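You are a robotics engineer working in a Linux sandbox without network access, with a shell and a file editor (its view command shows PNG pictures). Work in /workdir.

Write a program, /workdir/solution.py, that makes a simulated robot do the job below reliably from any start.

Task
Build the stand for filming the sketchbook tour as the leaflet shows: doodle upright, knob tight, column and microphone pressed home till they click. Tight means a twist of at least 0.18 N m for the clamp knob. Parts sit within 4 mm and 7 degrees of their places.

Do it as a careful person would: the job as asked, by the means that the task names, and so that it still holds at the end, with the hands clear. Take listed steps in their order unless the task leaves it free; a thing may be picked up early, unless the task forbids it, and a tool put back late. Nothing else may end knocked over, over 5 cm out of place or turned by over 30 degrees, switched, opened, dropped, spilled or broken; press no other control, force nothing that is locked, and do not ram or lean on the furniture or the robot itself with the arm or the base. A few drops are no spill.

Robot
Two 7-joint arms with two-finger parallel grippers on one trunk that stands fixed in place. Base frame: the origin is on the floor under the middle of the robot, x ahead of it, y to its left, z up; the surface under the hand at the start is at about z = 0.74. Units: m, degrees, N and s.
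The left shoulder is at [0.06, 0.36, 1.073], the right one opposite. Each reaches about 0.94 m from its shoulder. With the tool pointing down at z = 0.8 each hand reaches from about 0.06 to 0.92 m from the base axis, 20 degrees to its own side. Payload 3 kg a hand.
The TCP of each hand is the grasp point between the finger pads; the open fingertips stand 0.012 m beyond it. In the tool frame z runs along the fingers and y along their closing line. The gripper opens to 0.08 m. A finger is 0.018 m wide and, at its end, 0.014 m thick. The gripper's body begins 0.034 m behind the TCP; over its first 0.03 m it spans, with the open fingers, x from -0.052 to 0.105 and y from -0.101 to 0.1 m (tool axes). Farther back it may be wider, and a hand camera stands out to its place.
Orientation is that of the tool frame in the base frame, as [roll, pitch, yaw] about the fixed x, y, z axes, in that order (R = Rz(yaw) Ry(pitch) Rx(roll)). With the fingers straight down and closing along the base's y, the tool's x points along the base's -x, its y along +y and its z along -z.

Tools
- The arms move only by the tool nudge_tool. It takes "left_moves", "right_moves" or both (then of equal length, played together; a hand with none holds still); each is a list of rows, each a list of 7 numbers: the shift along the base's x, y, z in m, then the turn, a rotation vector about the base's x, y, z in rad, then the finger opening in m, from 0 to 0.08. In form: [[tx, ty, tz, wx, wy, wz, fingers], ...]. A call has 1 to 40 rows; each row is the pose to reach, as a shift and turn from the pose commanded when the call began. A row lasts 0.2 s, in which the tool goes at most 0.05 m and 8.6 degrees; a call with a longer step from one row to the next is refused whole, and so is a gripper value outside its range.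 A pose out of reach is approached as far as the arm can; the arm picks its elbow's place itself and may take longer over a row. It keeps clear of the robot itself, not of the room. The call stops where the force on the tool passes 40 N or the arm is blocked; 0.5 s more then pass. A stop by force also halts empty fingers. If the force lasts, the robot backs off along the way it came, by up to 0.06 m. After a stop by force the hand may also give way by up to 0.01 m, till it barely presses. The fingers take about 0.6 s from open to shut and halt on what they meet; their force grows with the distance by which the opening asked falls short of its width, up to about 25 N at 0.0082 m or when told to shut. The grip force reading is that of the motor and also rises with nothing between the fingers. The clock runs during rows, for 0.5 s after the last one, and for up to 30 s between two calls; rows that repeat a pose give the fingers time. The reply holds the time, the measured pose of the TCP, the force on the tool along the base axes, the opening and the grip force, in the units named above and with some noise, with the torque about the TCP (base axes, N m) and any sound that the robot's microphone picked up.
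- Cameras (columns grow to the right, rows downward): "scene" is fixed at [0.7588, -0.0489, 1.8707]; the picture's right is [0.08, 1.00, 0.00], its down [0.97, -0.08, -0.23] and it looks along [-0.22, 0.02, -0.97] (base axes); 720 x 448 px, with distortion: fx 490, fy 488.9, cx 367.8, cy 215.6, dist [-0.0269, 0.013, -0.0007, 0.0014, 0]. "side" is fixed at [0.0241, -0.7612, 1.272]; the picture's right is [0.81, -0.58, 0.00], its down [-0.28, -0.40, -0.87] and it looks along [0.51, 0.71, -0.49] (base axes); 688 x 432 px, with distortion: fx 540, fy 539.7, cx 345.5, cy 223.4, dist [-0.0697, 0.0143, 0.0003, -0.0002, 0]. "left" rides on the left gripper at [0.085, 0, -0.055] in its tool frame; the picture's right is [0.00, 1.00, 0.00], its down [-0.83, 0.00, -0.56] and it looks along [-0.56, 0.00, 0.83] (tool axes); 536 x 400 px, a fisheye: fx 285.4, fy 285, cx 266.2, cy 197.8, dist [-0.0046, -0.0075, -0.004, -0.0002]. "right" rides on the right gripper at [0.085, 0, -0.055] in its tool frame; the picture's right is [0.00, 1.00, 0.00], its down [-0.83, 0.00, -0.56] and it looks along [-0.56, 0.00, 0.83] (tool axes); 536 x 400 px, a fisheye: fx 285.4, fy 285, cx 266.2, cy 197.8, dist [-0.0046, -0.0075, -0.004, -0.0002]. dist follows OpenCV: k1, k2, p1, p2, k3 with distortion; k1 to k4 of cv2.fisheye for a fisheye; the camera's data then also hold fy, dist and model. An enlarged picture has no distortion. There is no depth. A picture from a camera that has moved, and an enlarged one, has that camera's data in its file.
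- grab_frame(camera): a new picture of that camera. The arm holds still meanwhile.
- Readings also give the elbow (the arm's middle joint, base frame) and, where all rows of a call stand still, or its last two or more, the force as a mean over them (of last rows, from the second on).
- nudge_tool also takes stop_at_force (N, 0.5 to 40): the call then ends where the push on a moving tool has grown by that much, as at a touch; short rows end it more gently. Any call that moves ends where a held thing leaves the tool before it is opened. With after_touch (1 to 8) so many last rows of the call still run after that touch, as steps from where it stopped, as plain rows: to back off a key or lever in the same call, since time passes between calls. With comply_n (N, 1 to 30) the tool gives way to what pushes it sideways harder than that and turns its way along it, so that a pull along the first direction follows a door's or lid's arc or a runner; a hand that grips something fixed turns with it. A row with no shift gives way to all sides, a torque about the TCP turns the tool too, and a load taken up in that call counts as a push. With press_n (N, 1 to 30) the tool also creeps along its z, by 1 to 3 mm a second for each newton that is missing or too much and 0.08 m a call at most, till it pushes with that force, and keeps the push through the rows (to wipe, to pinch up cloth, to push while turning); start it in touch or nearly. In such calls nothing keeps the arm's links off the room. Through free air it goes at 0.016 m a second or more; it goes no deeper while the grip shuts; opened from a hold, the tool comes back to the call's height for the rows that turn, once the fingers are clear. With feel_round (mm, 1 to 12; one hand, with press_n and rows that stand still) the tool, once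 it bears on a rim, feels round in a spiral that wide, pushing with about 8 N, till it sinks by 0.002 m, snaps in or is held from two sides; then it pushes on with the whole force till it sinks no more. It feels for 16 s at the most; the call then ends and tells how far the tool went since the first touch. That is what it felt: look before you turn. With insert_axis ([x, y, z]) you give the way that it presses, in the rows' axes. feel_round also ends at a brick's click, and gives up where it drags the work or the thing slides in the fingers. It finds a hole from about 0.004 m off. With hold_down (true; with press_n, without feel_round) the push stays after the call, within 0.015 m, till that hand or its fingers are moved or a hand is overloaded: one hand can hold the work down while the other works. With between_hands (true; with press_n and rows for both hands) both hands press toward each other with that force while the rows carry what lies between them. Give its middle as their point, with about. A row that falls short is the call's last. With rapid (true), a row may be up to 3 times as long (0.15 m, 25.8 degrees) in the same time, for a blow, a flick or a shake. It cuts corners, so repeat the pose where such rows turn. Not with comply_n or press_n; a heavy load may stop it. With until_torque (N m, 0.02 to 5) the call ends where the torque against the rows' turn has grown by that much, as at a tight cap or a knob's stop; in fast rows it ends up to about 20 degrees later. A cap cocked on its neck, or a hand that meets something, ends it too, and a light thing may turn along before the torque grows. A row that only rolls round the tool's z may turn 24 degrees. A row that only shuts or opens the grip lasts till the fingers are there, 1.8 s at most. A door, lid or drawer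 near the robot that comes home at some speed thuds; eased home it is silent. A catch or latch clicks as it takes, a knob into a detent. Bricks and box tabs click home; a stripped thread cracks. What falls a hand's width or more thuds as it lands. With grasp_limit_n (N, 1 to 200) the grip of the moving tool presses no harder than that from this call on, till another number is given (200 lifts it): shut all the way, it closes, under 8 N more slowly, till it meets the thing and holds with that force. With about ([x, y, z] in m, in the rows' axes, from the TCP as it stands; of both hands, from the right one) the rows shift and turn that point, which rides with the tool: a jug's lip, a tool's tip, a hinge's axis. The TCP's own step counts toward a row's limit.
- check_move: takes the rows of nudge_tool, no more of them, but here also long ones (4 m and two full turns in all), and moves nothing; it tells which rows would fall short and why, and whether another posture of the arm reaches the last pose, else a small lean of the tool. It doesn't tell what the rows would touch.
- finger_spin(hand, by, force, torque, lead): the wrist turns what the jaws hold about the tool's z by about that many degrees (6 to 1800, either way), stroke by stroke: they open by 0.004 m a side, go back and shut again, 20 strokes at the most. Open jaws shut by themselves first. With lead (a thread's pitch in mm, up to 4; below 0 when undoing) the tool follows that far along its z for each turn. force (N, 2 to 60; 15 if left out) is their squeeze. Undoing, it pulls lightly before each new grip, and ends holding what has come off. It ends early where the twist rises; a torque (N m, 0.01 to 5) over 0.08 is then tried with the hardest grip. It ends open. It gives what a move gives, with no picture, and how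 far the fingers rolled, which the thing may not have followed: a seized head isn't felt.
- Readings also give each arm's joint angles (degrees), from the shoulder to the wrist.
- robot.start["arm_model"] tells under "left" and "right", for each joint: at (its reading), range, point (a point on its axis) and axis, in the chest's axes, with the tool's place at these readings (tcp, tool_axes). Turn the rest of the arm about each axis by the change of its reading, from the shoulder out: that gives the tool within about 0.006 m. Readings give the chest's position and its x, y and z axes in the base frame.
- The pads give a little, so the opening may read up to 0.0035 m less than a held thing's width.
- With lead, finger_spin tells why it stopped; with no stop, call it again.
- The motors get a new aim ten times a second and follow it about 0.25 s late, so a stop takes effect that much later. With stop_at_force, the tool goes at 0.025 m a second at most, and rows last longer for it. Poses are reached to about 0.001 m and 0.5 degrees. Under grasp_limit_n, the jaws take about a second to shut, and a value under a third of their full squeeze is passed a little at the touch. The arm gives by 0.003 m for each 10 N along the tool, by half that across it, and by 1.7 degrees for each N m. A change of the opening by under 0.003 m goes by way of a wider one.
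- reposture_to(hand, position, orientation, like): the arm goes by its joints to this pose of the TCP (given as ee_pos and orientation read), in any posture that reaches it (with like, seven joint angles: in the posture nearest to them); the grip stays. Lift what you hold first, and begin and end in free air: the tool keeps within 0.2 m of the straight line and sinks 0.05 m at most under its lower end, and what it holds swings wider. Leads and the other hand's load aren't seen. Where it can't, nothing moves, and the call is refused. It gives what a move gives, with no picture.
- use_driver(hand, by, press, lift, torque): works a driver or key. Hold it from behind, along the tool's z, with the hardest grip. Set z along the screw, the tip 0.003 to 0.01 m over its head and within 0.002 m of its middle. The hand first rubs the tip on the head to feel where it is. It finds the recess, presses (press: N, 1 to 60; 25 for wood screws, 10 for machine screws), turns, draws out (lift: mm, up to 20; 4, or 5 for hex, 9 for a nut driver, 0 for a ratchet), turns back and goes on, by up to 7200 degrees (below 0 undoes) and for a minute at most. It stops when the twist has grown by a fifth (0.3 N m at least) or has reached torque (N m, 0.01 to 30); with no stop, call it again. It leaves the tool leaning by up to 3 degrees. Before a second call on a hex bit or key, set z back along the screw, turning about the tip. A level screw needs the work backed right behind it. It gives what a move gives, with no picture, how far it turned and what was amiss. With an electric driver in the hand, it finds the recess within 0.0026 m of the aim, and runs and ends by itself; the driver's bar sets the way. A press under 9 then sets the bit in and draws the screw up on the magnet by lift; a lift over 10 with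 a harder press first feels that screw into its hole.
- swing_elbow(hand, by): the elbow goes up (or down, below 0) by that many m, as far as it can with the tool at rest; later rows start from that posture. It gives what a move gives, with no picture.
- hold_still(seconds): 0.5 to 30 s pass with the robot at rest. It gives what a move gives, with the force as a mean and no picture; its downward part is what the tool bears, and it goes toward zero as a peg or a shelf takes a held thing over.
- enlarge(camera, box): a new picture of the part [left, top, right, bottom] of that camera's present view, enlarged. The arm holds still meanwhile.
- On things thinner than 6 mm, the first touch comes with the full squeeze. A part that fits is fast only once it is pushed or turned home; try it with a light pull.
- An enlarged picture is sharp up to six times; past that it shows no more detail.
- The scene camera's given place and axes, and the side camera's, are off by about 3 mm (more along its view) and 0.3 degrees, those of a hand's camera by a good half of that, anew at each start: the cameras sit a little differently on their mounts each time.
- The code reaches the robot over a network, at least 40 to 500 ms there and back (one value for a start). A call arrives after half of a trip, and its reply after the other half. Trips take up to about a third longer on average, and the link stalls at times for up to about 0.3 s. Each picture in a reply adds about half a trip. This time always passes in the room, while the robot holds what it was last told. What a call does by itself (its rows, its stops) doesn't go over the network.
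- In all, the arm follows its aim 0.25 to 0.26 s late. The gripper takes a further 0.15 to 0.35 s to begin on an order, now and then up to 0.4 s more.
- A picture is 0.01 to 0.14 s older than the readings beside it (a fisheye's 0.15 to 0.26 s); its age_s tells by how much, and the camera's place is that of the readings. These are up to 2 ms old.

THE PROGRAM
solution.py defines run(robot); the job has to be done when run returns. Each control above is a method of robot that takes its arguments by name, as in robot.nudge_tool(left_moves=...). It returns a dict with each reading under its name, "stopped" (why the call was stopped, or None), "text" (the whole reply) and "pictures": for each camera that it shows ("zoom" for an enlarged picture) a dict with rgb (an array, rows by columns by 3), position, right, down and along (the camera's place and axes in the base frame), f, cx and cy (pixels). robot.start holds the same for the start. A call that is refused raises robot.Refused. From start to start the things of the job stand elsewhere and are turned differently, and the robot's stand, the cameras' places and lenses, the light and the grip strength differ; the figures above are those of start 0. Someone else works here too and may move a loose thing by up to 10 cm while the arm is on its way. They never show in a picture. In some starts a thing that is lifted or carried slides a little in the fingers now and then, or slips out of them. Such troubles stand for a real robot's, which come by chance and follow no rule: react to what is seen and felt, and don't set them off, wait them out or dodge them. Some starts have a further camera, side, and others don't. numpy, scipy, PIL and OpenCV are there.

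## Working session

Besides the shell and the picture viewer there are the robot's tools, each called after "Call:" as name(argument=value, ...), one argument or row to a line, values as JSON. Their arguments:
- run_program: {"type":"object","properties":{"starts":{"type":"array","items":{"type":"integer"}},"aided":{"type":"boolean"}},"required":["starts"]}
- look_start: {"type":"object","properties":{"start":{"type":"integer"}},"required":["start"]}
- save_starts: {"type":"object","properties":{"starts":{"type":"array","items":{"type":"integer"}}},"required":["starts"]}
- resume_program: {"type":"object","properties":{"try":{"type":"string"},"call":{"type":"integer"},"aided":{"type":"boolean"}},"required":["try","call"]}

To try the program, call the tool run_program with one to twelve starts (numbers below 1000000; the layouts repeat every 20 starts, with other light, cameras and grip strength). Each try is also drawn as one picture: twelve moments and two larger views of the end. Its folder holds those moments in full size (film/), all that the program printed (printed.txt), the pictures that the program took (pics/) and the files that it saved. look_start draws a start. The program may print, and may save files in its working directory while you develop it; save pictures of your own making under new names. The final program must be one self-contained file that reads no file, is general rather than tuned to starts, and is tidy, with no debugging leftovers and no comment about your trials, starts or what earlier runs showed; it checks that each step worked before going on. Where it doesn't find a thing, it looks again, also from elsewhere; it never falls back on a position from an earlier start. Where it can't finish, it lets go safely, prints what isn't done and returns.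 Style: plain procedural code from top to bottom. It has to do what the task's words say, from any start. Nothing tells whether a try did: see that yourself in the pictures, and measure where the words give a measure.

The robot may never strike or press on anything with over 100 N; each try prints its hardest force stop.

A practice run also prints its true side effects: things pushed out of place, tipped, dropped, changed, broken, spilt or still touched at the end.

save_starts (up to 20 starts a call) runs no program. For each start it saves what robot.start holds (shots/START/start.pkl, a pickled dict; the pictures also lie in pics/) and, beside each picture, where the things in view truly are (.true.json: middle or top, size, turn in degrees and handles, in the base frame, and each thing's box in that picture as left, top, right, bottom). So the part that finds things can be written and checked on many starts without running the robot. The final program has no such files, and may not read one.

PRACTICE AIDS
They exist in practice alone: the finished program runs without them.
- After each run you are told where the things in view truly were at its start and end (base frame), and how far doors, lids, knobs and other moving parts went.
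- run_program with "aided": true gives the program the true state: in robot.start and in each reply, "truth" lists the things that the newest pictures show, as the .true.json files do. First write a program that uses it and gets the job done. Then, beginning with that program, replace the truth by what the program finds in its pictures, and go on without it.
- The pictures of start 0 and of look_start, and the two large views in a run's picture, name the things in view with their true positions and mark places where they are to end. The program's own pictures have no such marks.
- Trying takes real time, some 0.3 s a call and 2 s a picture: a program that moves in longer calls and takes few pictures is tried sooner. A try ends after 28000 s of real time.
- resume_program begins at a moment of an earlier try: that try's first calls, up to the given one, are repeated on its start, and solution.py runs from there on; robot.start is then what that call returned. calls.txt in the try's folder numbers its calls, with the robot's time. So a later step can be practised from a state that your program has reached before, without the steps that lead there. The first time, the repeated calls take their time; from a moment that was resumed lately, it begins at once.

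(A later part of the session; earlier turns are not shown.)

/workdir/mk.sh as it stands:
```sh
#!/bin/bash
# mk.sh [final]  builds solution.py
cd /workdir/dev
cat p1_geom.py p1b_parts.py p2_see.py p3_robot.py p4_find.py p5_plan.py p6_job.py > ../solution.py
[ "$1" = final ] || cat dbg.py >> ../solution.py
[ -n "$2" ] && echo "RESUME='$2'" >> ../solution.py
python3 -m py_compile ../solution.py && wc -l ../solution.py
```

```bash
    beside[:2] = sorted(beside[:2], key=lambda T: np.linalg.norm(T[:3, 3] - start))
    view = view_from(job, plan.hand, beside + [backed(plan.pick, 0.11)],
                     outline_points(plan.name, job.where[plan.name], 45 * MM))
    if view is None:
        job.shunned.append(sign_of(plan.hand, plan.pick))
        raise Setback('there is no room to look at the %s' % plan.name)
    return view


def pick_up(job, plan):
    """Measures a part from two sides, takes it and lifts it."""
    name = plan.name
    views = [side_look(job, plan)]
    for _ in range(3):
        if not recognise(job, views, name):
            raise Setback('the %s is not where it was' % name)
        if len(views) == 1:
            refresh_neighbours(job, views[0], name)
        plan = replan(job, plan)
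        hand = plan.hand
        job.opening[hand] = plan.opening
        if len(views) > 1 and arrived(job, hand, backed(plan.pick, HOVER), 12 * MM, 10):
            break
        travel(job, hand, backed(plan.pick, HOVER))
        views.append(hand_view(job, hand, outline_points(name, job.where[name], 10 * MM)))
    else:
        raise Setback('no grip on the %s holds good' % name)
    set_fingers(job, hand, plan.opening)
    settle(job, hand, backed(plan.pick, HOVER - 0.025))
    if feel(job, hand, plan.pick) and not arrived(job, hand, plan.pick, 2 * MM, 2):
        job.shunned.append(sign_of(hand, plan.pick))
        raise Setback('the fingers met something on their way to the %s' % name)
    view = hand_view(job, hand, outline_points(name, job.where[name], 6 * MM))
    score, T = best_fit([view], name, [job.where[name]], (2, 2, 1, 1, 1, 3), (3, 2, 1.5, 1, 0.7, 0.5))
    if score < 0.8 * SURE:
        raise Setback('the %s is no longer between the fingers' % name)
    set_fingers(job, hand, 0)
    if abs(job.readings[hand + '_opening'] - plan.width + MM) > 3.5 * MM:
        job.shunned.append(sign_of(hand, plan.pick))
        raise Setback('the fingers did not close on the %s' % name)
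    job.held = plan
    del job.where[name]
    lift(job)


def lift(job):
    """Raises the held part straight up, clear of its place if it is there."""
    name, hand = job.held.name, job.held.hand
    rise = 0.045
    if SEATS[name][0] in job.fitted:
        x, y, z = (inverse(seat(job, name)) @ tool(job, hand) @ job.held.grip)[:3, 3]
        if np.hypot(x, y) < 15 * MM:
            rise = (SEATS[name][2] + 15) * MM - z
    if feel(job, hand, shifted(tool(job, hand), rise * UP), 12):
        raise Setback('the %s does not come free' % name)


# ---------------------------------------------------------------- putting down

def bring(job, goal, height):
    """The tool pose that holds the part so high over a pose."""
    return shifted(goal, height * UP) @ inverse(job.held.grip)


def height_over(job, goal):
    return (tool(job, job.held.hand) @ job.held.grip)[2, 3] - goal[2, 3]


def let_go(job):
    """Opens the fingers a little and draws them back."""
    held, job.held = job.held, None
    job.where[held.name] = tool(job, held.hand) @ held.grip
    set_fingers(job, held.hand, min(WIDE, held.width + 7 * MM))
    if feel(job, held.hand, backed(tool(job, held.hand), 0.04)):
        raise Setback('the fingers caught on the %s' % held.name)


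def hover_over(job, goal, height):
    """Carries the held part to so high over a pose and measures how it sits in the fingers there."""
    for _ in range(3):
        travel(job, job.held.hand, bring(job, goal, height))
        check_grip(job)
        if arrived(job, job.held.hand, bring(job, goal, height), 8 * MM, 5):
            return
    raise Setback('the %s does not keep still in the fingers' % job.held.name)


def put_down(job, goal):
    """Sets the held part down on the table or a board."""
    hover_over(job, goal, 0.03)
    settle(job, job.held.hand, bring(job, goal, 0.02))
    feel(job, job.held.hand, bring(job, goal, -4 * MM), 3, 2 * MM)
    let_go(job)


def put_aside(job):
    """Sets the held part down on a free spot that suits the grip it is in."""
    held = job.held
    for turn in turns_to_rest_in(held.name):
        goals = np.array([T for place in free_places(job, held.name, turn) for T in twins(held.name, place)])
        if len(goals):
            places, near = goals @ inverse(held.grip), surroundings(job, held.name, goals)
            best = cheapest(strain(held.hand, places, 92),
                            lambda k: rate_place(job, held.hand, places[k], held.width, *near, 0.03), 22)[1]
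            if best is not None:
                return put_down(job, goals[best])
    raise Setback('there is no room to put the %s down' % held.name)


# ---------------------------------------------------------------- fitting

def refit_parent(job, hand, name):
    """Measures what a part is to sit on, with the hand that brings it."""
    parent, _, entry = SEATS[name]
    reach = max(0.04, MODELS[name]['radius']) if parent != 'base' else 0.09
    view = hand_view(job, hand, carry(seat(job, name), entry * MM * UP + reach * AROUND))
    before = agreement([view], MODELS[parent], job.where[parent])
    score, T = best_fit([view], parent, [job.where[parent]], (2, 2, 0.15, 0.1, 0.1, 1), (2, 1.5, 1, 1, 0.7, 0.5))
    if max(before, score) < 0.8 * SURE:
        raise Setback('the %s is not where it was' % parent)
    if score > before:
        job.where[parent] = T


def press(job, force, rows, **options):
    """Pushes the held part straight down with a force."""
    hand = job.held.hand
    play(job, hand, [tool(job, hand)] * rows, press_n=force, insert_axis=[0, 0, -1], **options)


def lower(job, goal, until):
    """Lowers the held part by touch while it yields. Tells whether it got down to a height."""
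    hand = job.held.hand
    for _ in range(5):
        before = height_over(job, goal)
        feel(job, hand, shifted(tool(job, hand), (job.held.fall - before - 2 * MM) * UP), 7, 4 * MM if before > 0.04 else 2 * MM)
        if height_over(job, goal) < until:
            return True
        if before - height_over(job, goal) < 0.5 * MM:
            break
    return False


def slip_in(job, goal, until):
    """Lowers the held part into its place, feeling for the way in where it meets a rim."""
    if not lower(job, goal, until):
        press(job, 10, 10, feel_round=3)
    return height_over(job, goal) < until or lower(job, goal, until)


def click_home(job, goal):
    """Presses the held part down until it is heard to click."""
    job.sounds = ''
    if not slip_in(job, goal, 4.5 * MM):
        return False
    for force in (15, 22, 30):
        press(job, force, 8)
        if 'snap' in job.sounds or 'click' in job.sounds:
            return True
    return False


def screw_tight(job, goal):
    """Sets the knob on the thread and turns it until it is tight."""
    lower(job, goal, 9 * MM)
    hand = job.held.hand
    for _ in range(3):
        reply = call(job, 'finger_spin', hand=hand, by=1800, force=20, torque=0.3, lead=1.0)
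        print(reply['text'][:300], reply['stopped'], height_over(job, goal))
        if reply['stopped']:
            return True
    return False


def sits_well(job, hand, name):
    """Whether a part that was let go is seen in its place; if not, it is noted where it is."""
    goal = seat(job, name)
    points = outline_points(name, goal, 10 * MM)
    views = [hand_view(job, hand, points)]
    score, T = best_fit(views, name, [goal], (2, 2, 2, 2, 2, 5), (3, 2, 1.5, 1, 0.7, 0.5))
    if score < 0.5 or not alike(name, T, goal, 2.5 * MM, 4):
        views += views_round(job, hand, points, 0.17, [(-50, 0), (50, 0)])
        starts = [job.where[name]] + jostled(name, goal, [(0, 0, dz, 0, 0, 0) for dz in (0, 6)])
        score, T = best_fit(views, name, starts, (4, 4, 4, 6, 6, 8))
    job.where[name] = T
    return score > SURE and alike(name, T, goal, 3 * MM, 5.5)


def put_in_place(job):
    held = job.held
    name, hand, entry = held.name, held.hand, SEATS[held.name][2] * MM
    for attempt in range(3):
        if attempt:
            lift(job)
        hover_over(job, seat(job, name), entry + 15 * MM)
        refit_parent(job, hand, name)
        goal = seat(job, name)
        settle(job, hand, bring(job, goal, entry + 4 * MM))
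        if name in ('column', 'microphone'):
            home = click_home(job, goal)
        elif name == 'knob':
            home = screw_tight(job, goal)
        else:
            home = slip_in(job, goal, held.fall + 2 * MM)
        if home:
            break
    else:
        raise Setback('the %s does not go home' % name)
    let_go(job)
    if not sits_well(job, hand, name):
        job.last_seen[name] = middle_of(name, goal)
        raise Setback('the %s does not sit in its place' % name)
    job.where[name] = seat(job, name)
    job.fitted.append(name)


def move_part(job, plan):
    pick_up(job, plan)
    if job.held.onto_stand:
        put_in_place(job)
    else:
        put_down(job, job.held.goal)


def free_hands(job):
    """Puts down what is held and draws the fingers back from whatever they are near."""
    if job.held:
        lift(job)
        put_aside(job)
    for hand in HANDS:
        if hand not in job.parked:
            if job.opening[hand] == 0:
                set_fingers(job, hand, min(WIDE, job.readings[hand + '_opening'] + 8 * MM))
            feel(job, hand, backed(tool(job, hand), 0.06), 8)


def fit_part(job, name):
    """Gets one part into its place, taking stock and starting afresh after each setback."""
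    troubled = name not in job.where
    for _ in range(10):
        try:
            if troubled:
                free_hands(job)
                take_stock(job)
                find_again(job, name)
                troubled = False
            move_part(job, plan_fitting(job, name))
            if name in job.fitted:
                return
        except Setback as setback:
            print('Setback:', setback)
            troubled = True
    raise Setback('the %s could not be fitted' % name)


def run(robot):
    job = SimpleNamespace(robot=robot, readings=dict(robot.start), sounds='', table=0.74, table_top=None, where={},
                          last_seen={}, fitted=['base'], held=None, clutter=np.zeros((0, 3)), parked=set(), shunned=[],
                          arms={hand: read_arm(robot.start, hand) for hand in HANDS},
                          opening={hand: WIDE for hand in HANDS}, gain={hand: np.ones(3) for hand in HANDS},
                          mount={camera: np.eye(4) for camera in ('left', 'right', 'scene')})
    begin(job)
    for name in PARTS:
        if name not in job.fitted:
            fit_part(job, name)
    for hand in HANDS:
        park(job, hand)


def begin(job):
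    for hand in HANDS:
        move(job, hand, shifted(tool(job, hand), (-0.05, 0, 1.1 - tool(job, hand)[2, 3])))
        park(job, hand)
    survey(job)
EOF
python3 - <<'EOF'
s=open('/workdir/dev/dbg.py').read()
a=s.index('def plan_move(job')
s=s[:a]+'''def plan_move(job, name, *a, **k):
    t = time.process_time(); p = _plan_move(job, name, *a, **k)
    log('plan', name, p and (p.hand, 'stand' if p.onto_stand else 'ASIDE', 'cost %.1f' % p.cost, 'tcp', (inverse(p.grip)[:3, 3] / MM).round(1), 'pick', unfold(p.hand, p.pick)[3:].round(), 'place', unfold(p.hand, p.goal @ inverse(p.grip))[3:].round(), 'fall', p.fall / MM), '%.1fs' % (time.process_time() - t))
    return p
def _save(job, tag):
    pickle.dump(({k: v for k, v in vars(job).items() if k not in ('robot', 'readings')}, {k: dict(p, rgb=np.zeros(p['rgb'].shape[:2] + (0,))) for k, p in job.robot.start['pictures'].items()}, _LOG['n']), open('state_%03d_%s.pkl' % (_LOG['n'], tag.replace(' ', '')), 'wb'))
_fit_part, _put_in_place, _begin, _height_over, _scene_view, _sightings = fit_part, put_in_place, begin, height_over, scene_view, sightings
def fit_part(job, name):
    if job.held and RESUME: put_in_place(job); return
    _save(job, name); log('=====', name, 'at call', _LOG['n'], 'cpu %.0f' % time.process_time())
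    return _fit_part(job, name)
def put_in_place(job):
    _save(job, 'held' + job.held.name)
    return _put_in_place(job)
def height_over(job, goal):
    h = _height_over(job, goal); D = inverse(goal) @ tool(job, job.held.hand) @ job.held.grip
    if _LOG.get('h') != _LOG['n']: log('   over', (D[:3, 3] / MM).round(1), np.degrees(turn_between(np.eye(4), D)).round(1))
    _LOG['h'] = _LOG['n']
    return h
def scene_view(job):
    v = _scene_view(job); os.makedirs('v', exist_ok=True)
    cv2.imwrite('v/%03d_scene.jpg' % _LOG['n'], np.clip(v['rgb'], 0, 255).astype(np.uint8)[..., ::-1], [1, 92])
    pickle.dump(dict(v, rgb=None, blockers=[]), open('v/%03d_scene.pkl' % _LOG['n'], 'wb'))
    return v
def sightings(view, name, *a, **k):
    t = time.process_time(); r = _sightings(view, name, *a, **k)
    log('sight', name, view.get('n', 'scene'), [('%.2f' % s, middle_of(name, T).round(3).tolist(), round(float(T[2, 2]), 1)) for s, T in r[:2]], '%.1fs' % (time.process_time() - t))
    return r
def _init(self, *a): Exception.__init__(self, *a); log('SETBACK', *a)
Setback.__init__ = _init
RESUME = None
def begin(job):
    if RESUME:
        state, pictures, _LOG['n'] = pickle.load(open(RESUME, 'rb')); _LOG['job'] = job
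        vars(job).update(state); job.robot.start['pictures'] = pictures
        return
    _begin(job)
    log('survey', {k: (T[:3, 3] / MM).round(1).tolist() for k, T in job.mount.items()}, job.gain, 'cpu %.0f' % time.process_time())
_read_arm = read_arm
def read_arm(start, hand):
    return None if RESUME else _read_arm(start, hand)
def run(robot):
    _LOG.clear()
    try: _run(robot)
    except Exception:
        log(traceback.format_exc()); print(traceback.format_exc()[-600:])
    log('cpu %.0f' % time.process_time())
'''
s=s.replace("'o', r[h + '_opening'], 'q',","'o', r[h + '_opening'], 'q',").replace("odd or '')","str(odd).replace('the force on the tool changed by as much as was asked; the commanded pose now lies', 'touch') if odd else '')")
open('/workdir/dev/dbg.py','w').write(s)
EOF
cat > dev/t_plan.py <<'EOF'
exec(open('/workdir/dev/off.py').read())
for f in ('p3_robot','p4_find','p5_plan'): exec(open(f'/workdir/dev/{f}.py').read())
np.set_printoptions(suppress=True,precision=1,linewidth=200)
def mkjob(s):
    st=pickle.load(open(f'/workdir/shots/{s}/start.pkl','rb'))
    job=SimpleNamespace(arms={h:read_arm(st,h) for h in HANDS},readings=st,table=0.74,fitted=['base'],held=None,clutter=np.zeros((0,3)),shunned=[])
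    job.where={n:true_pose(s,n,MODELS) for n in MODELS if true_pose(s,n,MODELS) is not None}
    job.table_top=cv2.convexHull(np.float32(np.concatenate([carry(T,MODELS[n]['shell']) for n,T in job.where.items() if n!='leaflet'])[:,:2]))
    if 'leaflet' in job.where: job.where['leaflet']=job.where['leaflet']@pose(MODELS['leaflet']['middle']*[1,1,0])
    else: job.where['leaflet']=job.where['base']@pose((0.27,0,0))
    return job
if __name__=='__main__':
  for s in map(int,sys.argv[1:]):
    job=mkjob(s);o=[]
    for n in PARTS:
        for _ in range(3):
            t=time.time()
            try: p=plan_fitting(job,n) if n in job.where else None
            except Setback: p=None
            if not p or p.cost>3.5 or time.time()-t>3 or not p.onto_stand or p.fall or _: o.append('%s:'%n[:5]+('%s%s %.1f z%.0f,x%.0f ln%.0f f%.0f'%('' if p.onto_stand else 'ASIDE ',p.hand[0],p.cost,inverse(p.grip)[2,3]/MM,inverse(p.grip)[0,3]/MM,lean_of(p.pick),p.fall/MM) if p else 'NONE' if n in job.where else '?')+' %.0fs'%(time.time()-t))
            if not p or p.onto_stand: break
            job.where[n]=p.goal
        job.where[n]=seat(job,n);job.fitted.append(n)
    print(s,' | '.join(o),flush=True)
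EOF
./mk.sh && (OMP_NUM_THREADS=1 timeout 550 python3 dev/t_plan.py 0 2 4 6 8 10 12 14 16 18 > /tmp/pa.txt 2>&1 & OMP_NUM_THREADS=1 timeout 550 python3 dev/t_plan.py 1 3 5 7 9 11 13 15 17 19 > /tmp/pb.txt 2>&1; wait); sort -n /tmp/pa.txt /tmp/pb.txt
```

```text
1862 ../solution.py
0 book:r 3.7 z6,x-0 ln0 f0 1s | colum:ASIDE l 7.5 z58,x0 ln15 f0 60s | colum:r 8.8 z77,x-0 ln30 f0 4s | long :r 7.9 z61,x-6 ln45 f0 0s | ring :l 5.4 z16,x-41 ln15 f0 0s | short:l 2.2 z30,x0 ln0 f8 0s | arm:r 6.8 z14,x-100 ln0 f0 1s
1 colum:l 6.1 z92,x0 ln30 f0 0s | long :r 7.8 z61,x0 ln45 f0 0s | ring :r 4.0 z16,x-41 ln15 f0 0s | short:r 2.2 z30,x0 ln0 f8 0s | arm:r 5.3 z14,x-100 ln0 f0 1s
2 colum:l 8.1 z77,x0 ln30 f0 1s | long :l 8.0 z61,x-6 ln45 f0 0s | ring :l 5.7 z16,x-69 ln8 f0 0s | short:r 3.9 z30,x0 ln0 f8 0s
3 colum:l 6.5 z91,x0 ln30 f0 0s | long :ASIDE l 2.9 z50,x-0 ln8 f0 15s | long :r 8.0 z61,x-6 ln45 f0 0s | ring :l 5.0 z16,x-41 ln15 f0 0s | short:r 2.9 z30,x0 ln0 f8 0s | arm:r 5.4 z14,x-51 ln8 f0 0s | knob:r 5.7 z15,x0 ln0 f0 1s
4 colum:l 5.9 z91,x0 ln30 f0 0s | long :r 7.6 z61,x-6 ln45 f0 0s | ring :r 4.4 z14,x-100 ln0 f0 0s | short:r 2.1 z30,x0 ln0 f8 0s | arm:l 4.4 z16,x-47 ln15 f0 1s
5 colum:l 6.2 z91,x0 ln30 f0 0s | long :ASIDE r 1.2 z50,x0 ln0 f0 6s | long :r 7.8 z61,x-6 ln45 f0 0s | ring :l 4.9 z16,x-41 ln15 f0 0s | short:r 2.5 z30,x0 ln0 f8 0s
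6 colum:l 5.9 z92,x0 ln30 f0 0s | long :r 7.6 z61,x-6 ln45 f0 0s | ring :r 4.2 z16,x-41 ln15 f0 0s | short:r 2.6 z30,x0 ln0 f8 0s
7 colum:l 6.9 z92,x0 ln30 f0 0s | long :r 8.0 z61,x-6 ln45 f0 0s | ring :l 3.8 z16,x-41 ln15 f0 0s | short:r 2.3 z30,x0 ln0 f8 0s
8 colum:r 8.4 z91,x-3 ln15 f0 3s | long :r 7.5 z61,x-6 ln45 f0 0s | ring :l 3.7 z16,x-41 ln15 f0 0s | short:r 2.0 z30,x0 ln0 f8 0s | knob:ASIDE r 7.2 z17,x0 ln30 f0 4s | knob:r 0.5 z15,x0 ln0 f0 0s
9 colum:l 6.7 z91,x0 ln30 f0 0s | long :r 7.9 z61,x-6 ln45 f0 0s | ring :l 4.8 z16,x-41 ln15 f0 0s | short:r 2.4 z30,x0 ln0 f8 0s
10 colum:l 5.8 z92,x0 ln30 f0 0s | long :r 7.3 z61,x0 ln45 f0 0s | short:l 2.8 z30,x0 ln0 f8 1s | arm:r 4.4 z14,x-50 ln0 f0 0s | micro:NONE 121s
11 batte:l 4.8 z21,x0 ln0 f0 2s | colum:l 7.0 z77,x0 ln30 f0 1s | long :r 7.8 z61,x-6 ln45 f0 0s | ring :r 4.2 z16,x-41 ln15 f0 0s | short:r 2.2 z30,x0 ln0 f8 0s
12 colum:l 6.5 z91,x0 ln30 f0 0s | long :r 8.2 z61,x-6 ln45 f0 0s | ring :l 4.6 z16,x-41 ln15 f0 0s | short:l 2.5 z30,x0 ln0 f8 0s
13 colum:l 6.0 z92,x0 ln30 f0 0s | long :l 7.8 z61,x-6 ln45 f0 0s | ring :l 5.0 z14,x-100 ln0 f0 0s | short:r 2.7 z30,x0 ln0 f8 0s
14 rest:r 4.0 z18,x0 ln0 f0 2s | colum:l 6.0 z92,x0 ln30 f0 0s | long :r 7.6 z61,x-6 ln45 f0 1s | ring :l 4.1 z16,x-41 ln15 f0 0s | short:r 2.0 z30,x0 ln0 f8 0s
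15 book:r 5.5 z10,x0 ln0 f0 3s | colum:l 6.4 z92,x0 ln30 f0 0s | long :r 8.0 z61,x-6 ln45 f0 0s | ring :l 5.1 z14,x-100 ln0 f0 0s | short:r 2.7 z30,x0 ln0 f8 0s
16 rest:r 7.7 z16,x0 ln15 f0 1s | colum:l 10.3 z107,x0 ln15 f0 11s | long :r 8.7 z61,x-6 ln45 f0 0s | ring :l 4.7 z16,x-41 ln15 f0 0s | short:r 2.5 z30,x0 ln0 f8 0s
17 colum:l 6.7 z107,x0 ln30 f0 0s | long :l 7.8 z61,x-6 ln45 f0 0s | ring :l 4.6 z16,x-41 ln15 f0 0s | short:r 2.8 z30,x0 ln0 f8 0s | arm:ASIDE r 8.2 z16,x-26 ln7 f0 6s | arm:r 1.4 z14,x-50 ln0 f0 0s
18 colum:l 6.1 z92,x0 ln30 f0 0s | long :l 8.8 z61,x-6 ln45 f0 0s | ring :l 5.1 z14,x-100 ln0 f0 0s | short:r 3.1 z30,x0 ln0 f8 0s
19 batte:r 5.0 z24,x-16 ln15 f0 4s | colum:l 5.9 z92,x0 ln30 f0 0s | long :r 7.4 z61,x0 ln45 f0 0s | ring :r 3.7 z16,x-41 ln15 f0 0s | short:r 1.8 z30,x0 ln0 f8 0s | knob:ASIDE r 3.7 z17,x2 ln30 f0 26s | knob:r 0.3 z15,x0 ln0 f0 0s
```

```bash
cd /workdir && ./mk.sh && ls runs | tail -3
```

```text
1862 ../solution.py
007_start1
008_start1
009_start1
```

Call:
run_program(
  starts=[1],
  aided=true,
)

```text
start 1: the program ran to its end; ended at 1885 s after 777 calls; force stops 0; side effects: none; picture: runs/010_start1/film.png
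truly, at the start (base frame, m): long spacer middle [0.675, -0.445, 0.77], turned -154.0 degrees; ring light middle [0.473, 0.23, 0.757], turned -94.0 degrees; short spacer middle [0.667, -0.53, 0.758], turned 96.0 degrees; camera arm middle [0.676, -0.294, 0.751], turned 5.0 degrees; small camera middle [0.372, -0.179, 0.758], turned 120.0 degrees; battery pack middle [0.368, -0.063, 0.75], turned 46.0 degrees; book rest middle [0.478, -0.365, 0.756], turned -90.0 degrees; open doodle book middle [0.383, -0.475, 0.758], turned -90.0 degrees; square column middle [0.616, 0.17, 0.763], turned -110.0 degrees; clamp knob middle [0.527, -0.5, 0.755], turned 132.0 degrees; microphone middle [0.439, -0.227, 0.761], turned 22.0 degrees; stand parts board middle [0.483, -0.405, 0.747], turned -90.0 degrees; filming stand base middle [0.56, -0.1, 0.762], turned -90.0 degrees; stand parts board middle [0.505, 0.17, 0.749], turned -94.0 degrees; yellow t-shirt middle [0.711, -0.678, 0.777], its own corners (two of the hem, then the upper outer ends) [[0.63, -0.634, 0.742], [0.798, -0.609, 0.752], [0.776, -0.664, 0.741], [0.676, -0.679, 0.741]], the middle of its top edge [0.798, -0.739, 0.746], 19% lying open; filming stand leaflet middle [0.843, -0.074, 0.873], turned -89.0 degrees
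truly, at the end (base frame, m): long spacer middle [0.599, -0.086, 0.818], turned 155.0 degrees; ring light middle [0.537, -0.057, 0.857], turned -114.0 degrees; short spacer middle [0.599, -0.086, 0.888], turned -114.0 degrees; camera arm middle [0.549, -0.061, 0.907], turned -114.0 degrees; small camera middle [0.372, -0.179, 0.758], turned 120.0 degrees; battery pack middle [0.561, -0.136, 0.766], turned -113.0 degrees; book rest middle [0.507, -0.046, 0.766], turned -113.0 degrees; open doodle book middle [0.507, -0.046, 0.776], turned -113.0 degrees; square column middle [0.599, -0.086, 0.847], turned -114.0 degrees; clamp knob middle [0.527, -0.5, 0.755], turned 132.0 degrees; microphone middle [0.439, -0.227, 0.761], turned 22.0 degrees; filming stand leaflet middle [0.843, -0.074, 0.873], turned -89.0 degrees; filming stand base middle [0.534, -0.059, 0.762], turned -113.0 degrees; stand parts board middle [0.483, -0.405, 0.747], turned -90.0 degrees; stand parts board middle [0.513, 0.2, 0.749], turned -94.0 degrees
Setback: the battery does not go home
Setback: the arm does not sit in its place
Setback: no grip takes the arm toward its place
Setback: no grip takes the arm toward its place
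Setback: no grip takes the arm toward its place
Setback: no grip takes the arm toward its place
Setback: no grip takes the arm toward its place
Setback: no grip takes the arm toward its place
Setback: no grip takes the arm toward its place
Setback: no grip takes the arm toward its place
Setback: no grip takes the arm toward its place
Traceback (most recent call last):
  File "solution.py", line 1859, in run
    try: _run(robot)
         ~~~~^^^^^^^
  File "solution.py", line 1761, in run
    fit_part(job, name)
    ~~~~~~~~^^^^^^^^^^^
  File "solution.py", line 1826, in fit_part
    return _fit_part(job, name)
  File "solution.py", line 1749, in fit_part
    raise Setback('the %s could not be fitted' % name)
<run_path>.Setback: the arm could not be fitted
```

```bash
cd /workdir && ls && wc -l dev/*.py && cat lg.sh mk.sh && ls runs
```

```text
__pycache__
dev
lg.sh
mk.sh
mont.py
pics
runs
shots
solution.py
start0
truth.py
    36 dev/col.py
    92 dev/dbg.py
    30 dev/dims.py
    11 dev/e1.py
    38 dev/e2.py
    28 dev/e3.py
    28 dev/e4.py
    28 dev/e5.py
    25 dev/e6.py
    36 dev/fitbase.py
    67 dev/fitdims.py
    36 dev/lib0.py
    21 dev/o2.py
    16 dev/off.py
    28 dev/ortho.py
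   164 dev/p1_geom.py
   108 dev/p1b_parts.py
   373 dev/p2_see.py
   290 dev/p3_robot.py
   301 dev/p4_find.py
   241 dev/p5_plan.py
   293 dev/p6_job.py
    59 dev/refit.py
    24 dev/t_plan.py
    14 dev/t_search.py
    10 dev/vw.py
  2397 total
#!/bin/bash
# lg.sh RUN [grep-pattern]: compact log
sed -e 's/ q \[[^]]*\]//; s/array(//g; s/np.float64//g; s/ \+/ /g; s/stop_at_force/saf/' /workdir/runs/$1/log.txt | grep -E "${2:-.}" | cut -c1-${3:-190}
#!/bin/bash
# mk.sh [final]  builds solution.py
cd /workdir/dev
cat p1_geom.py p1b_parts.py p2_see.py p3_robot.py p4_find.py p5_plan.py p6_job.py > ../solution.py
[ "$1" = final ] || cat dbg.py >> ../solution.py
[ -n "$2" ] && echo "RESUME='$2'" >> ../solution.py
python3 -m py_compile ../solution.py && wc -l ../solution.py
001_start0
003_start0
004_start0
004_start4
005_start1
005_start12
005_start16
005_start18
005_start2
005_start5
005_start8
005_start9
006_start1
006_start4
007_start1
008_start1
009_start1
010_start1
```

```bash
cd /workdir && cat dev/p1_geom.py dev/p1b_parts.py
```

```text
from types import SimpleNamespace

import cv2
import numpy as np
from scipy.spatial import cKDTree
from scipy.spatial.transform import Rotation

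MM = 0.001
UP = np.array([0.0, 0.0, 1.0])


# ---------------------------------------------------------------- poses

def pose(place=(0, 0, 0), turn=(0, 0, 0)):
    """4x4 pose from a place (m) and a rotation vector (degrees)."""
    T = np.eye(4)
    T[:3, :3] = Rotation.from_rotvec(np.radians(turn)).as_matrix()
    T[:3, 3] = place
    return T


def inverse(T):
    out = np.eye(4)
    out[:3, :3] = T[:3, :3].T
    out[:3, 3] = -T[:3, :3].T @ T[:3, 3]
    return out


def carry(T, points):
    return np.asarray(points) @ T[:3, :3].T + T[:3, 3]


def shifted(T, by):
    out = T.copy()
    out[:3, 3] += by
    return out


def turn_between(A, B):
    """Rotation vector (rad, base axes) that takes the orientation of A to that of B."""
    return Rotation.from_matrix(B[:3, :3] @ A[:3, :3].T).as_rotvec()


def degrees_between(A, B):
    return np.degrees(np.linalg.norm(turn_between(A, B)))


def distance(A, B):
    return np.linalg.norm(A[:3, 3] - B[:3, 3])


def nudged(T, step, about):
    """T after a small shift and turn (six numbers) about a point."""
    out = np.eye(4)
    out[:3, :3] = Rotation.from_rotvec(step[3:]).as_matrix()
    out[:3, 3] = about + step[:3] - out[:3, :3] @ about
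    return out @ T


def unit(v):
    return v / np.maximum(np.linalg.norm(v, axis=-1, keepdims=True), 1e-12)


# ---------------------------------------------------------------- shapes (sizes in mm)

def solid(colour, levels, x=0.0, y=0.0):
    """A skin over a run of rounded rectangles (half x, half y, corner radius, z), from below, outside first.

    The colour is one name, or one for each band between two levels."""
    widest = max(level[2] for level in levels)
    steps = 0 if widest == 0 else 2 if widest < 2.2 else 4 if widest < 20 else 10
    rings = []
    for a, b, r, z in levels:
        ring = []
        for corner, (sx, sy) in enumerate([(1, 1), (-1, 1), (-1, -1), (1, -1)]):
            for angle in np.radians(90 * corner + np.linspace(0, 90, steps + 1)):
                ring.append([x + sx * (a - r) + r * np.cos(angle), y + sy * (b - r) + r * np.sin(angle), z])
        rings.append(ring)
    return colour, np.array(rings) * MM


def block(colour, a, b, low, high, x=0.0, y=0.0, r=0.0):
    return solid(colour, [(0, 0, 0, low), (a, b, r, low), (a, b, r, high), (0, 0, 0, high)], x, y)


def turned(colour, profile, x=0.0, y=0.0):
    return solid(colour, [(r, r, r, z) for r, z in profile], x, y)


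def square(colour, profile, x=0.0, y=0.0):
    return solid(colour, [(a, a, 0, z) for a, z in profile], x, y)


def tapered(colour, levels):
    """A block whose sides may slope, from levels (x, x, y, y, z) listed from below."""
    rings = []
    for xa, xb, ya, yb, z in levels:
        (x0, x1), (y0, y1) = sorted((xa, xb)), sorted((ya, yb))
        rings.append([[x1, y1, z], [x0, y1, z], [x0, y0, z], [x1, y0, z]])
    rings = np.array(rings) * MM
    ends = np.repeat(rings.mean(1, keepdims=True), 4, 1)
    return colour, np.concatenate([ends[:1], rings, ends[-1:]])


def pillow(colour, a, b, low, high, r):
    """A block with all its edges rounded."""
    arc = [(r * (1 - np.sin(t)), r * (1 - np.cos(t))) for t in np.radians([0, 22.5, 45, 67.5, 90])]
    lower = [(a - d, b - d, r - d, low + h) for d, h in arc]
    upper = [(a - d, b - d, r - d, high - h) for d, h in arc[::-1]]
    return solid(colour, [(0, 0, 0, low)] + lower + upper + [(0, 0, 0, high)])


def build_model(solids, spacing=1.5):
    """Faces, sample points on edges and sample points on faces of a list of solids."""
    faces, normals, colours = [], [], []
    points, tangents, sides, skin, skin_face = [], [], [], [], []
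    for colour, rings in solids:
        fresh = np.linalg.norm(rings - np.roll(rings, 1, 1), axis=2).max(0) > 1e-7
        rings = rings[:, fresh]
        count, around = rings.shape[:2]
        index = -np.ones((count, around), int)
        for i in range(count - 1):
            for j in range(around):
                k = (j + 1) % around
                quad = np.array([rings[i, j], rings[i, k], rings[i + 1, k], rings[i + 1, j]])
                normal = np.cross(quad[2] - quad[0], quad[3] - quad[1])
                if np.linalg.norm(normal) < 1e-12:
                    continue
                index[i, j] = len(faces)
                amount = int(np.linalg.norm(normal) / 2 / (2 * spacing * MM) ** 2 + len(faces) * 0.618 % 1)
                u, v = ((np.arange(amount)[:, None] + len(faces)) * [0.7549, 0.5698] % 1).T
                w0, w1 = np.linalg.norm(quad[1] - quad[0]), np.linalg.norm(quad[2] - quad[3])
                if abs(w1 - w0) > 1e-6:
                    v = (np.sqrt(w0 ** 2 + v * (w1 ** 2 - w0 ** 2)) - w0) / (w1 - w0)
                skin.extend(np.stack([(1 - u) * (1 - v), u * (1 - v), u * v, (1 - u) * v], 1) @ quad)
                skin_face += [len(faces)] * amount
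                faces.append(quad)
                normals.append(unit(normal))
                colours.append(colour if isinstance(colour, str) else colour[i])
        if np.allclose(rings[0], rings[-1]):
            index[-1] = index[-2]
        for i in range(count - 1):
            for j in range(around):
                across = (rings[i, j], rings[i, (j + 1) % around], index[i, j], index[i - 1, j])
                along = (rings[i, j], rings[i + 1, j], index[i, j], index[i, j - 1])
                for start, end, one, other in (across, along):
                    length = np.linalg.norm(end - start)
                    if one < 0 or other < 0 or length < 1e-5 or normals[one] @ normals[other] > 0.9999:
                        continue
                    amount = max(1, round(length / (spacing * MM)))
                    for t in (np.arange(amount) + 0.5) / amount:
                        points.append(start + t * (end - start))
                        tangents.append((end - start) / amount)
                        sides.append((one, other))
    model = dict(faces=faces, normals=normals, colours=colours, points=points, tangents=tangents,
                 sides=sides, skin=skin, skin_face=skin_face)
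    model = {key: np.array(value) for key, value in model.items()}
    model['crease'] = np.einsum('ij,ij->i', *model['normals'][model['sides'].T]) < 0.85
    corners = model['faces'].reshape(-1, 3)
    model['middle'] = (corners.min(0) + corners.max(0)) / 2
    model['half'] = corners.max(0) - model['middle']
    model['shell'] = np.concatenate([model['skin'], model['points'][::2]])
    model['radius'] = np.linalg.norm(corners - model['middle'], axis=1).max()
    return model


def sleeve(colour, height):
    return square([colour, colour, colour, 'hole'], [(8.7, 0), (13, 0), (13, height), (8.7, height), (8.7, 0)])


def pin(low, high, x, y):
    return turned('steel', [(2.9, low), (2.9, high - 1.5), (1.9, high), (0, high)], x, y)


def brackets(colour, a, b, thick, long, low, high, x=0.0):
    """Four corner angles."""
    out = []
    for sx, sy in [(1, 1), (1, -1), (-1, 1), (-1, -1)]:
        out.append(block(colour, thick / 2, long / 2, low, high, x + sx * (a - thick / 2), sy * (b - long / 2)))
        out.append(block(colour, (long - thick) / 2, thick / 2, low, high,
                         x + sx * (a - (long + thick) / 2), sy * (b - thick / 2)))
    return out


def leaning_sheet(colour, half_width, foot, top, height):
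    _, rings = block(colour, 1.5, half_width, 0, height)
    rings[..., 0] += foot * MM + rings[..., 2] * (top - foot) / height
    return colour, rings


def gripper_model(opening):
    """The fingers and the palm as they hide things from the hand's camera, in the tool frame."""
    half = opening / MM / 2
    levels = [(11.5, 10, 27, -38), (11.5, 10, 27, -23), (9.5, 7, 15.5, -5.1), (9.5, 0, 15.5, -5), (9.5, 0, 15.5, 11.5)]
    fingers = [tapered('black', [(-x, x, side * (half + inner), side * (half + outer), z)
                                 for x, inner, outer, z in levels]) for side in (1, -1)]
    return build_model(fingers + [block('grey', 21, 100, -90, -36)], 20)


# Every part has its origin on its underside, and the axes that it has in the finished stand:
# z up, x from the book toward the column.
BOARD = [block('board', 140, 130, 0, 6), block('board', 140, 2, 6, 10, y=128), block('board', 140, 2, 6, 10, y=-128)]
SOLIDS = {
    'base': [block('black', 100, 100, 0, 13.7, r=2), block('blue', 98, 98, 13.7, 14.3),
             square('black', [(0, 14.3), (19, 14.3), (19, 43.6), (10.3, 43.6), (8.8, 41.2), (8.8, 14.4)], 70.7),
             solid('black', [(35.1, 18.2, 0, 14.3), (35.1, 18.2, 0, 21.6), (34.6, 17.5, 0, 21.6), (32.5, 15.3, 0, 18.5),
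                             (32.5, 15.3, 0, 14.3)], 55.2, -62.1),
             pin(14.3, 22, -30, 51.4), pin(14.3, 22, -30, -51.4)],
    'battery': [pillow('green', 32, 15, 0, 20, 2.7)],
    'rest': [block('wood', 29.1, 59.3, 0, 9, r=4), block('wood', 22.2, 34.9, 9, 17.2),
             *[turned('hole', [(3.7, 9), (3.7, 9.1), (0, 9.1)], 0, y) for y in (51.5, -51.5)],
             *brackets('wood', 29.2, 41.9, 3.8, 12, 9, 20.2)],
    'book': [block('purple', 24.5, 37, 0, 2.2, r=3), block('page', 22.5, 31.1, 2.2, 6.5)],
    'column': [square('steel', [(0, 0), (6.5, 0), (8, 2.6), (8, 26.3), (12.8, 26.3), (12.8, 30.2), (7.6, 30.2),
                                (7.6, 161.3), (5.6, 167.6), (0, 167.6)]),
               turned('steel', [(2.9, 167.6), (2.9, 177), (1.4, 179.3), (0, 179.3)])],
    'long spacer': [sleeve('grey', 60)],
    'ring light': [sleeve('black', 22), block('black', 19, 7.8, 0, 11.3, -32),
                   turned('white', [(34, 2.9), (50.1, 2.9), (50.1, 11.3), (34, 11.3), (34, 2.9)], -99.8)],
    'short spacer': [sleeve('orange', 35)],
    'arm': [sleeve('black', 22), block('black', 31, 10.8, 0, 9.7, -44), pin(9.7, 16.3, -48, 0),
            solid('black', [(12.2, 12.2, 12.2, 0), (24.8, 32.8, 2, 0), (24.8, 32.8, 2, 5), (12.2, 12.2, 12.2, 5),
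                            (12.2, 12.2, 12.2, 0)], -100),
            *brackets('black', 24.8, 32.8, 3.3, 12.3, 5, 10, -100)],
    'knob': [turned('red', [(3.3, 0), (13, 0), (13, 5.5), (16, 5.5), (16, 18.2), (3.3, 18.2), (3.3, 0)])],
    'microphone': [turned('black', [(0, 0), (8, 0), (8, 20)]),
                   turned('yellow', [(0, 20), (8.6, 20), (10.6, 23), (10.6, 34), (9.7, 37.3), (7.8, 39.6), (4.6, 41.3),
                                     (0, 42)])],
    'camera': [turned('black', [(0, 0), (11.4, 0), (11.4, 10.4)]), pillow('teal', 20.1, 28, 10.4, 36.5, 4.3),
               block('black', 15.1, 22, 36.5, 36.7)],
    'left board': BOARD + [block('board', 16, 5, 6, 15, 110, 45), block('board', 16, 5, 6, 15, 110, -45),
                           block('board', 22, 12, 6, 14, -85, -75),
                           turned('board', [(19, 6), (19, 18), (12, 18), (12, 6)], 19, -70)],
    'right board': BOARD,
    'leaflet': [leaning_sheet('paper', 210, -95, 44, 265)],
}

# Ranges of log(red / green), log(blue / green) and log brightness, where the table top has TABLE_COLOUR.
TABLE_COLOUR = np.array([135.0, 138.0, 125.0])
COLOURS = {
    'black': [(-0.10, 0.10), (-0.15, 0.05), (2.6, 4.2)],
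    'blue': [(-0.36, -0.16), (0.02, 0.15), (4.1, 5.2)],
    'board': [(0.04, 0.16), (-0.34, -0.16), (4.5, 5.4)],
    'green': [(-1.20, -0.42), (-0.95, -0.38), (3.3, 4.9)],
    'grey': [(-0.06, 0.05), (-0.11, 0.03), (3.4, 4.85)],
    'hole': [(-0.20, 0.80), (-0.70, 0.05), (2.6, 4.3)],
    'orange': [(0.42, 1.00), (-0.95, -0.33), (3.2, 5.1)],
    'page': [(-0.28, 0.08), (-0.18, 0.14), (4.5, 5.6)],
    'paper': [(-0.04, 0.04), (-0.09, 0.00), (4.9, 5.6)],
    'purple': [(0.08, 0.35), (0.08, 0.50), (3.0, 4.5)],
    'red': [(0.70, 1.60), (-0.22, 0.03), (3.3, 5.0)],
    'steel': [(-0.04, 0.15), (-0.33, 0.03), (4.2, 5.7)],
    'teal': [(-0.90, -0.28), (-0.22, -0.02), (3.4, 4.9)],
    'white': [(-0.03, 0.03), (-0.09, 0.01), (4.9, 5.7)],
    'wood': [(0.11, 0.28), (-0.50, -0.26), (3.9, 5.2)],
    'yellow': [(0.08, 0.38), (-1.70, -0.80), (3.8, 5.3)],
}
SHADES = {'black': -1, 'blue': 1, 'white': 1, 'page': 1}
MODELS = {name: build_model(solids, 3.0 if 'board' in name else 5.0 if name == 'leaflet' else 1.5)
          for name, solids in SOLIDS.items()}
SKETCHES = {name: build_model(solids, 1.8 + 60 * MODELS[name]['radius']) for name, solids in SOLIDS.items()}

# Turn about z (degrees) after which a thing looks the same; 0 for round ones.
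PERIOD = {'base': 360, 'battery': 180, 'rest': 180, 'book': 180, 'column': 90, 'long spacer': 90, 'ring light': 360,
          'short spacer': 90, 'arm': 360, 'knob': 0, 'microphone': 0, 'camera': 180, 'left board': 360,
          'right board': 180, 'leaflet': 360}

# The turns (degrees) in which a part can rest other than upright.
TUMBLES = {'battery': [(90, 0, 0)], 'rest': [(180, 0, 0)], 'book': [(180, 0, 0)], 'column': [(90, 0, 0)],
           'long spacer': [(90, 0, 0)], 'ring light': [(179.9, 0, 6.5)], 'short spacer': [(90, 0, 0)],
           'arm': [(179.8, 0, 8.6)], 'knob': [(90, 0, 0), (180, 0, 0)], 'microphone': [(84, 0, 0)],
           'camera': [(32, 0, 0), (0, 51, 0), (90, 0, 0), (0, 90, 0), (180, 0, 0)]}
```

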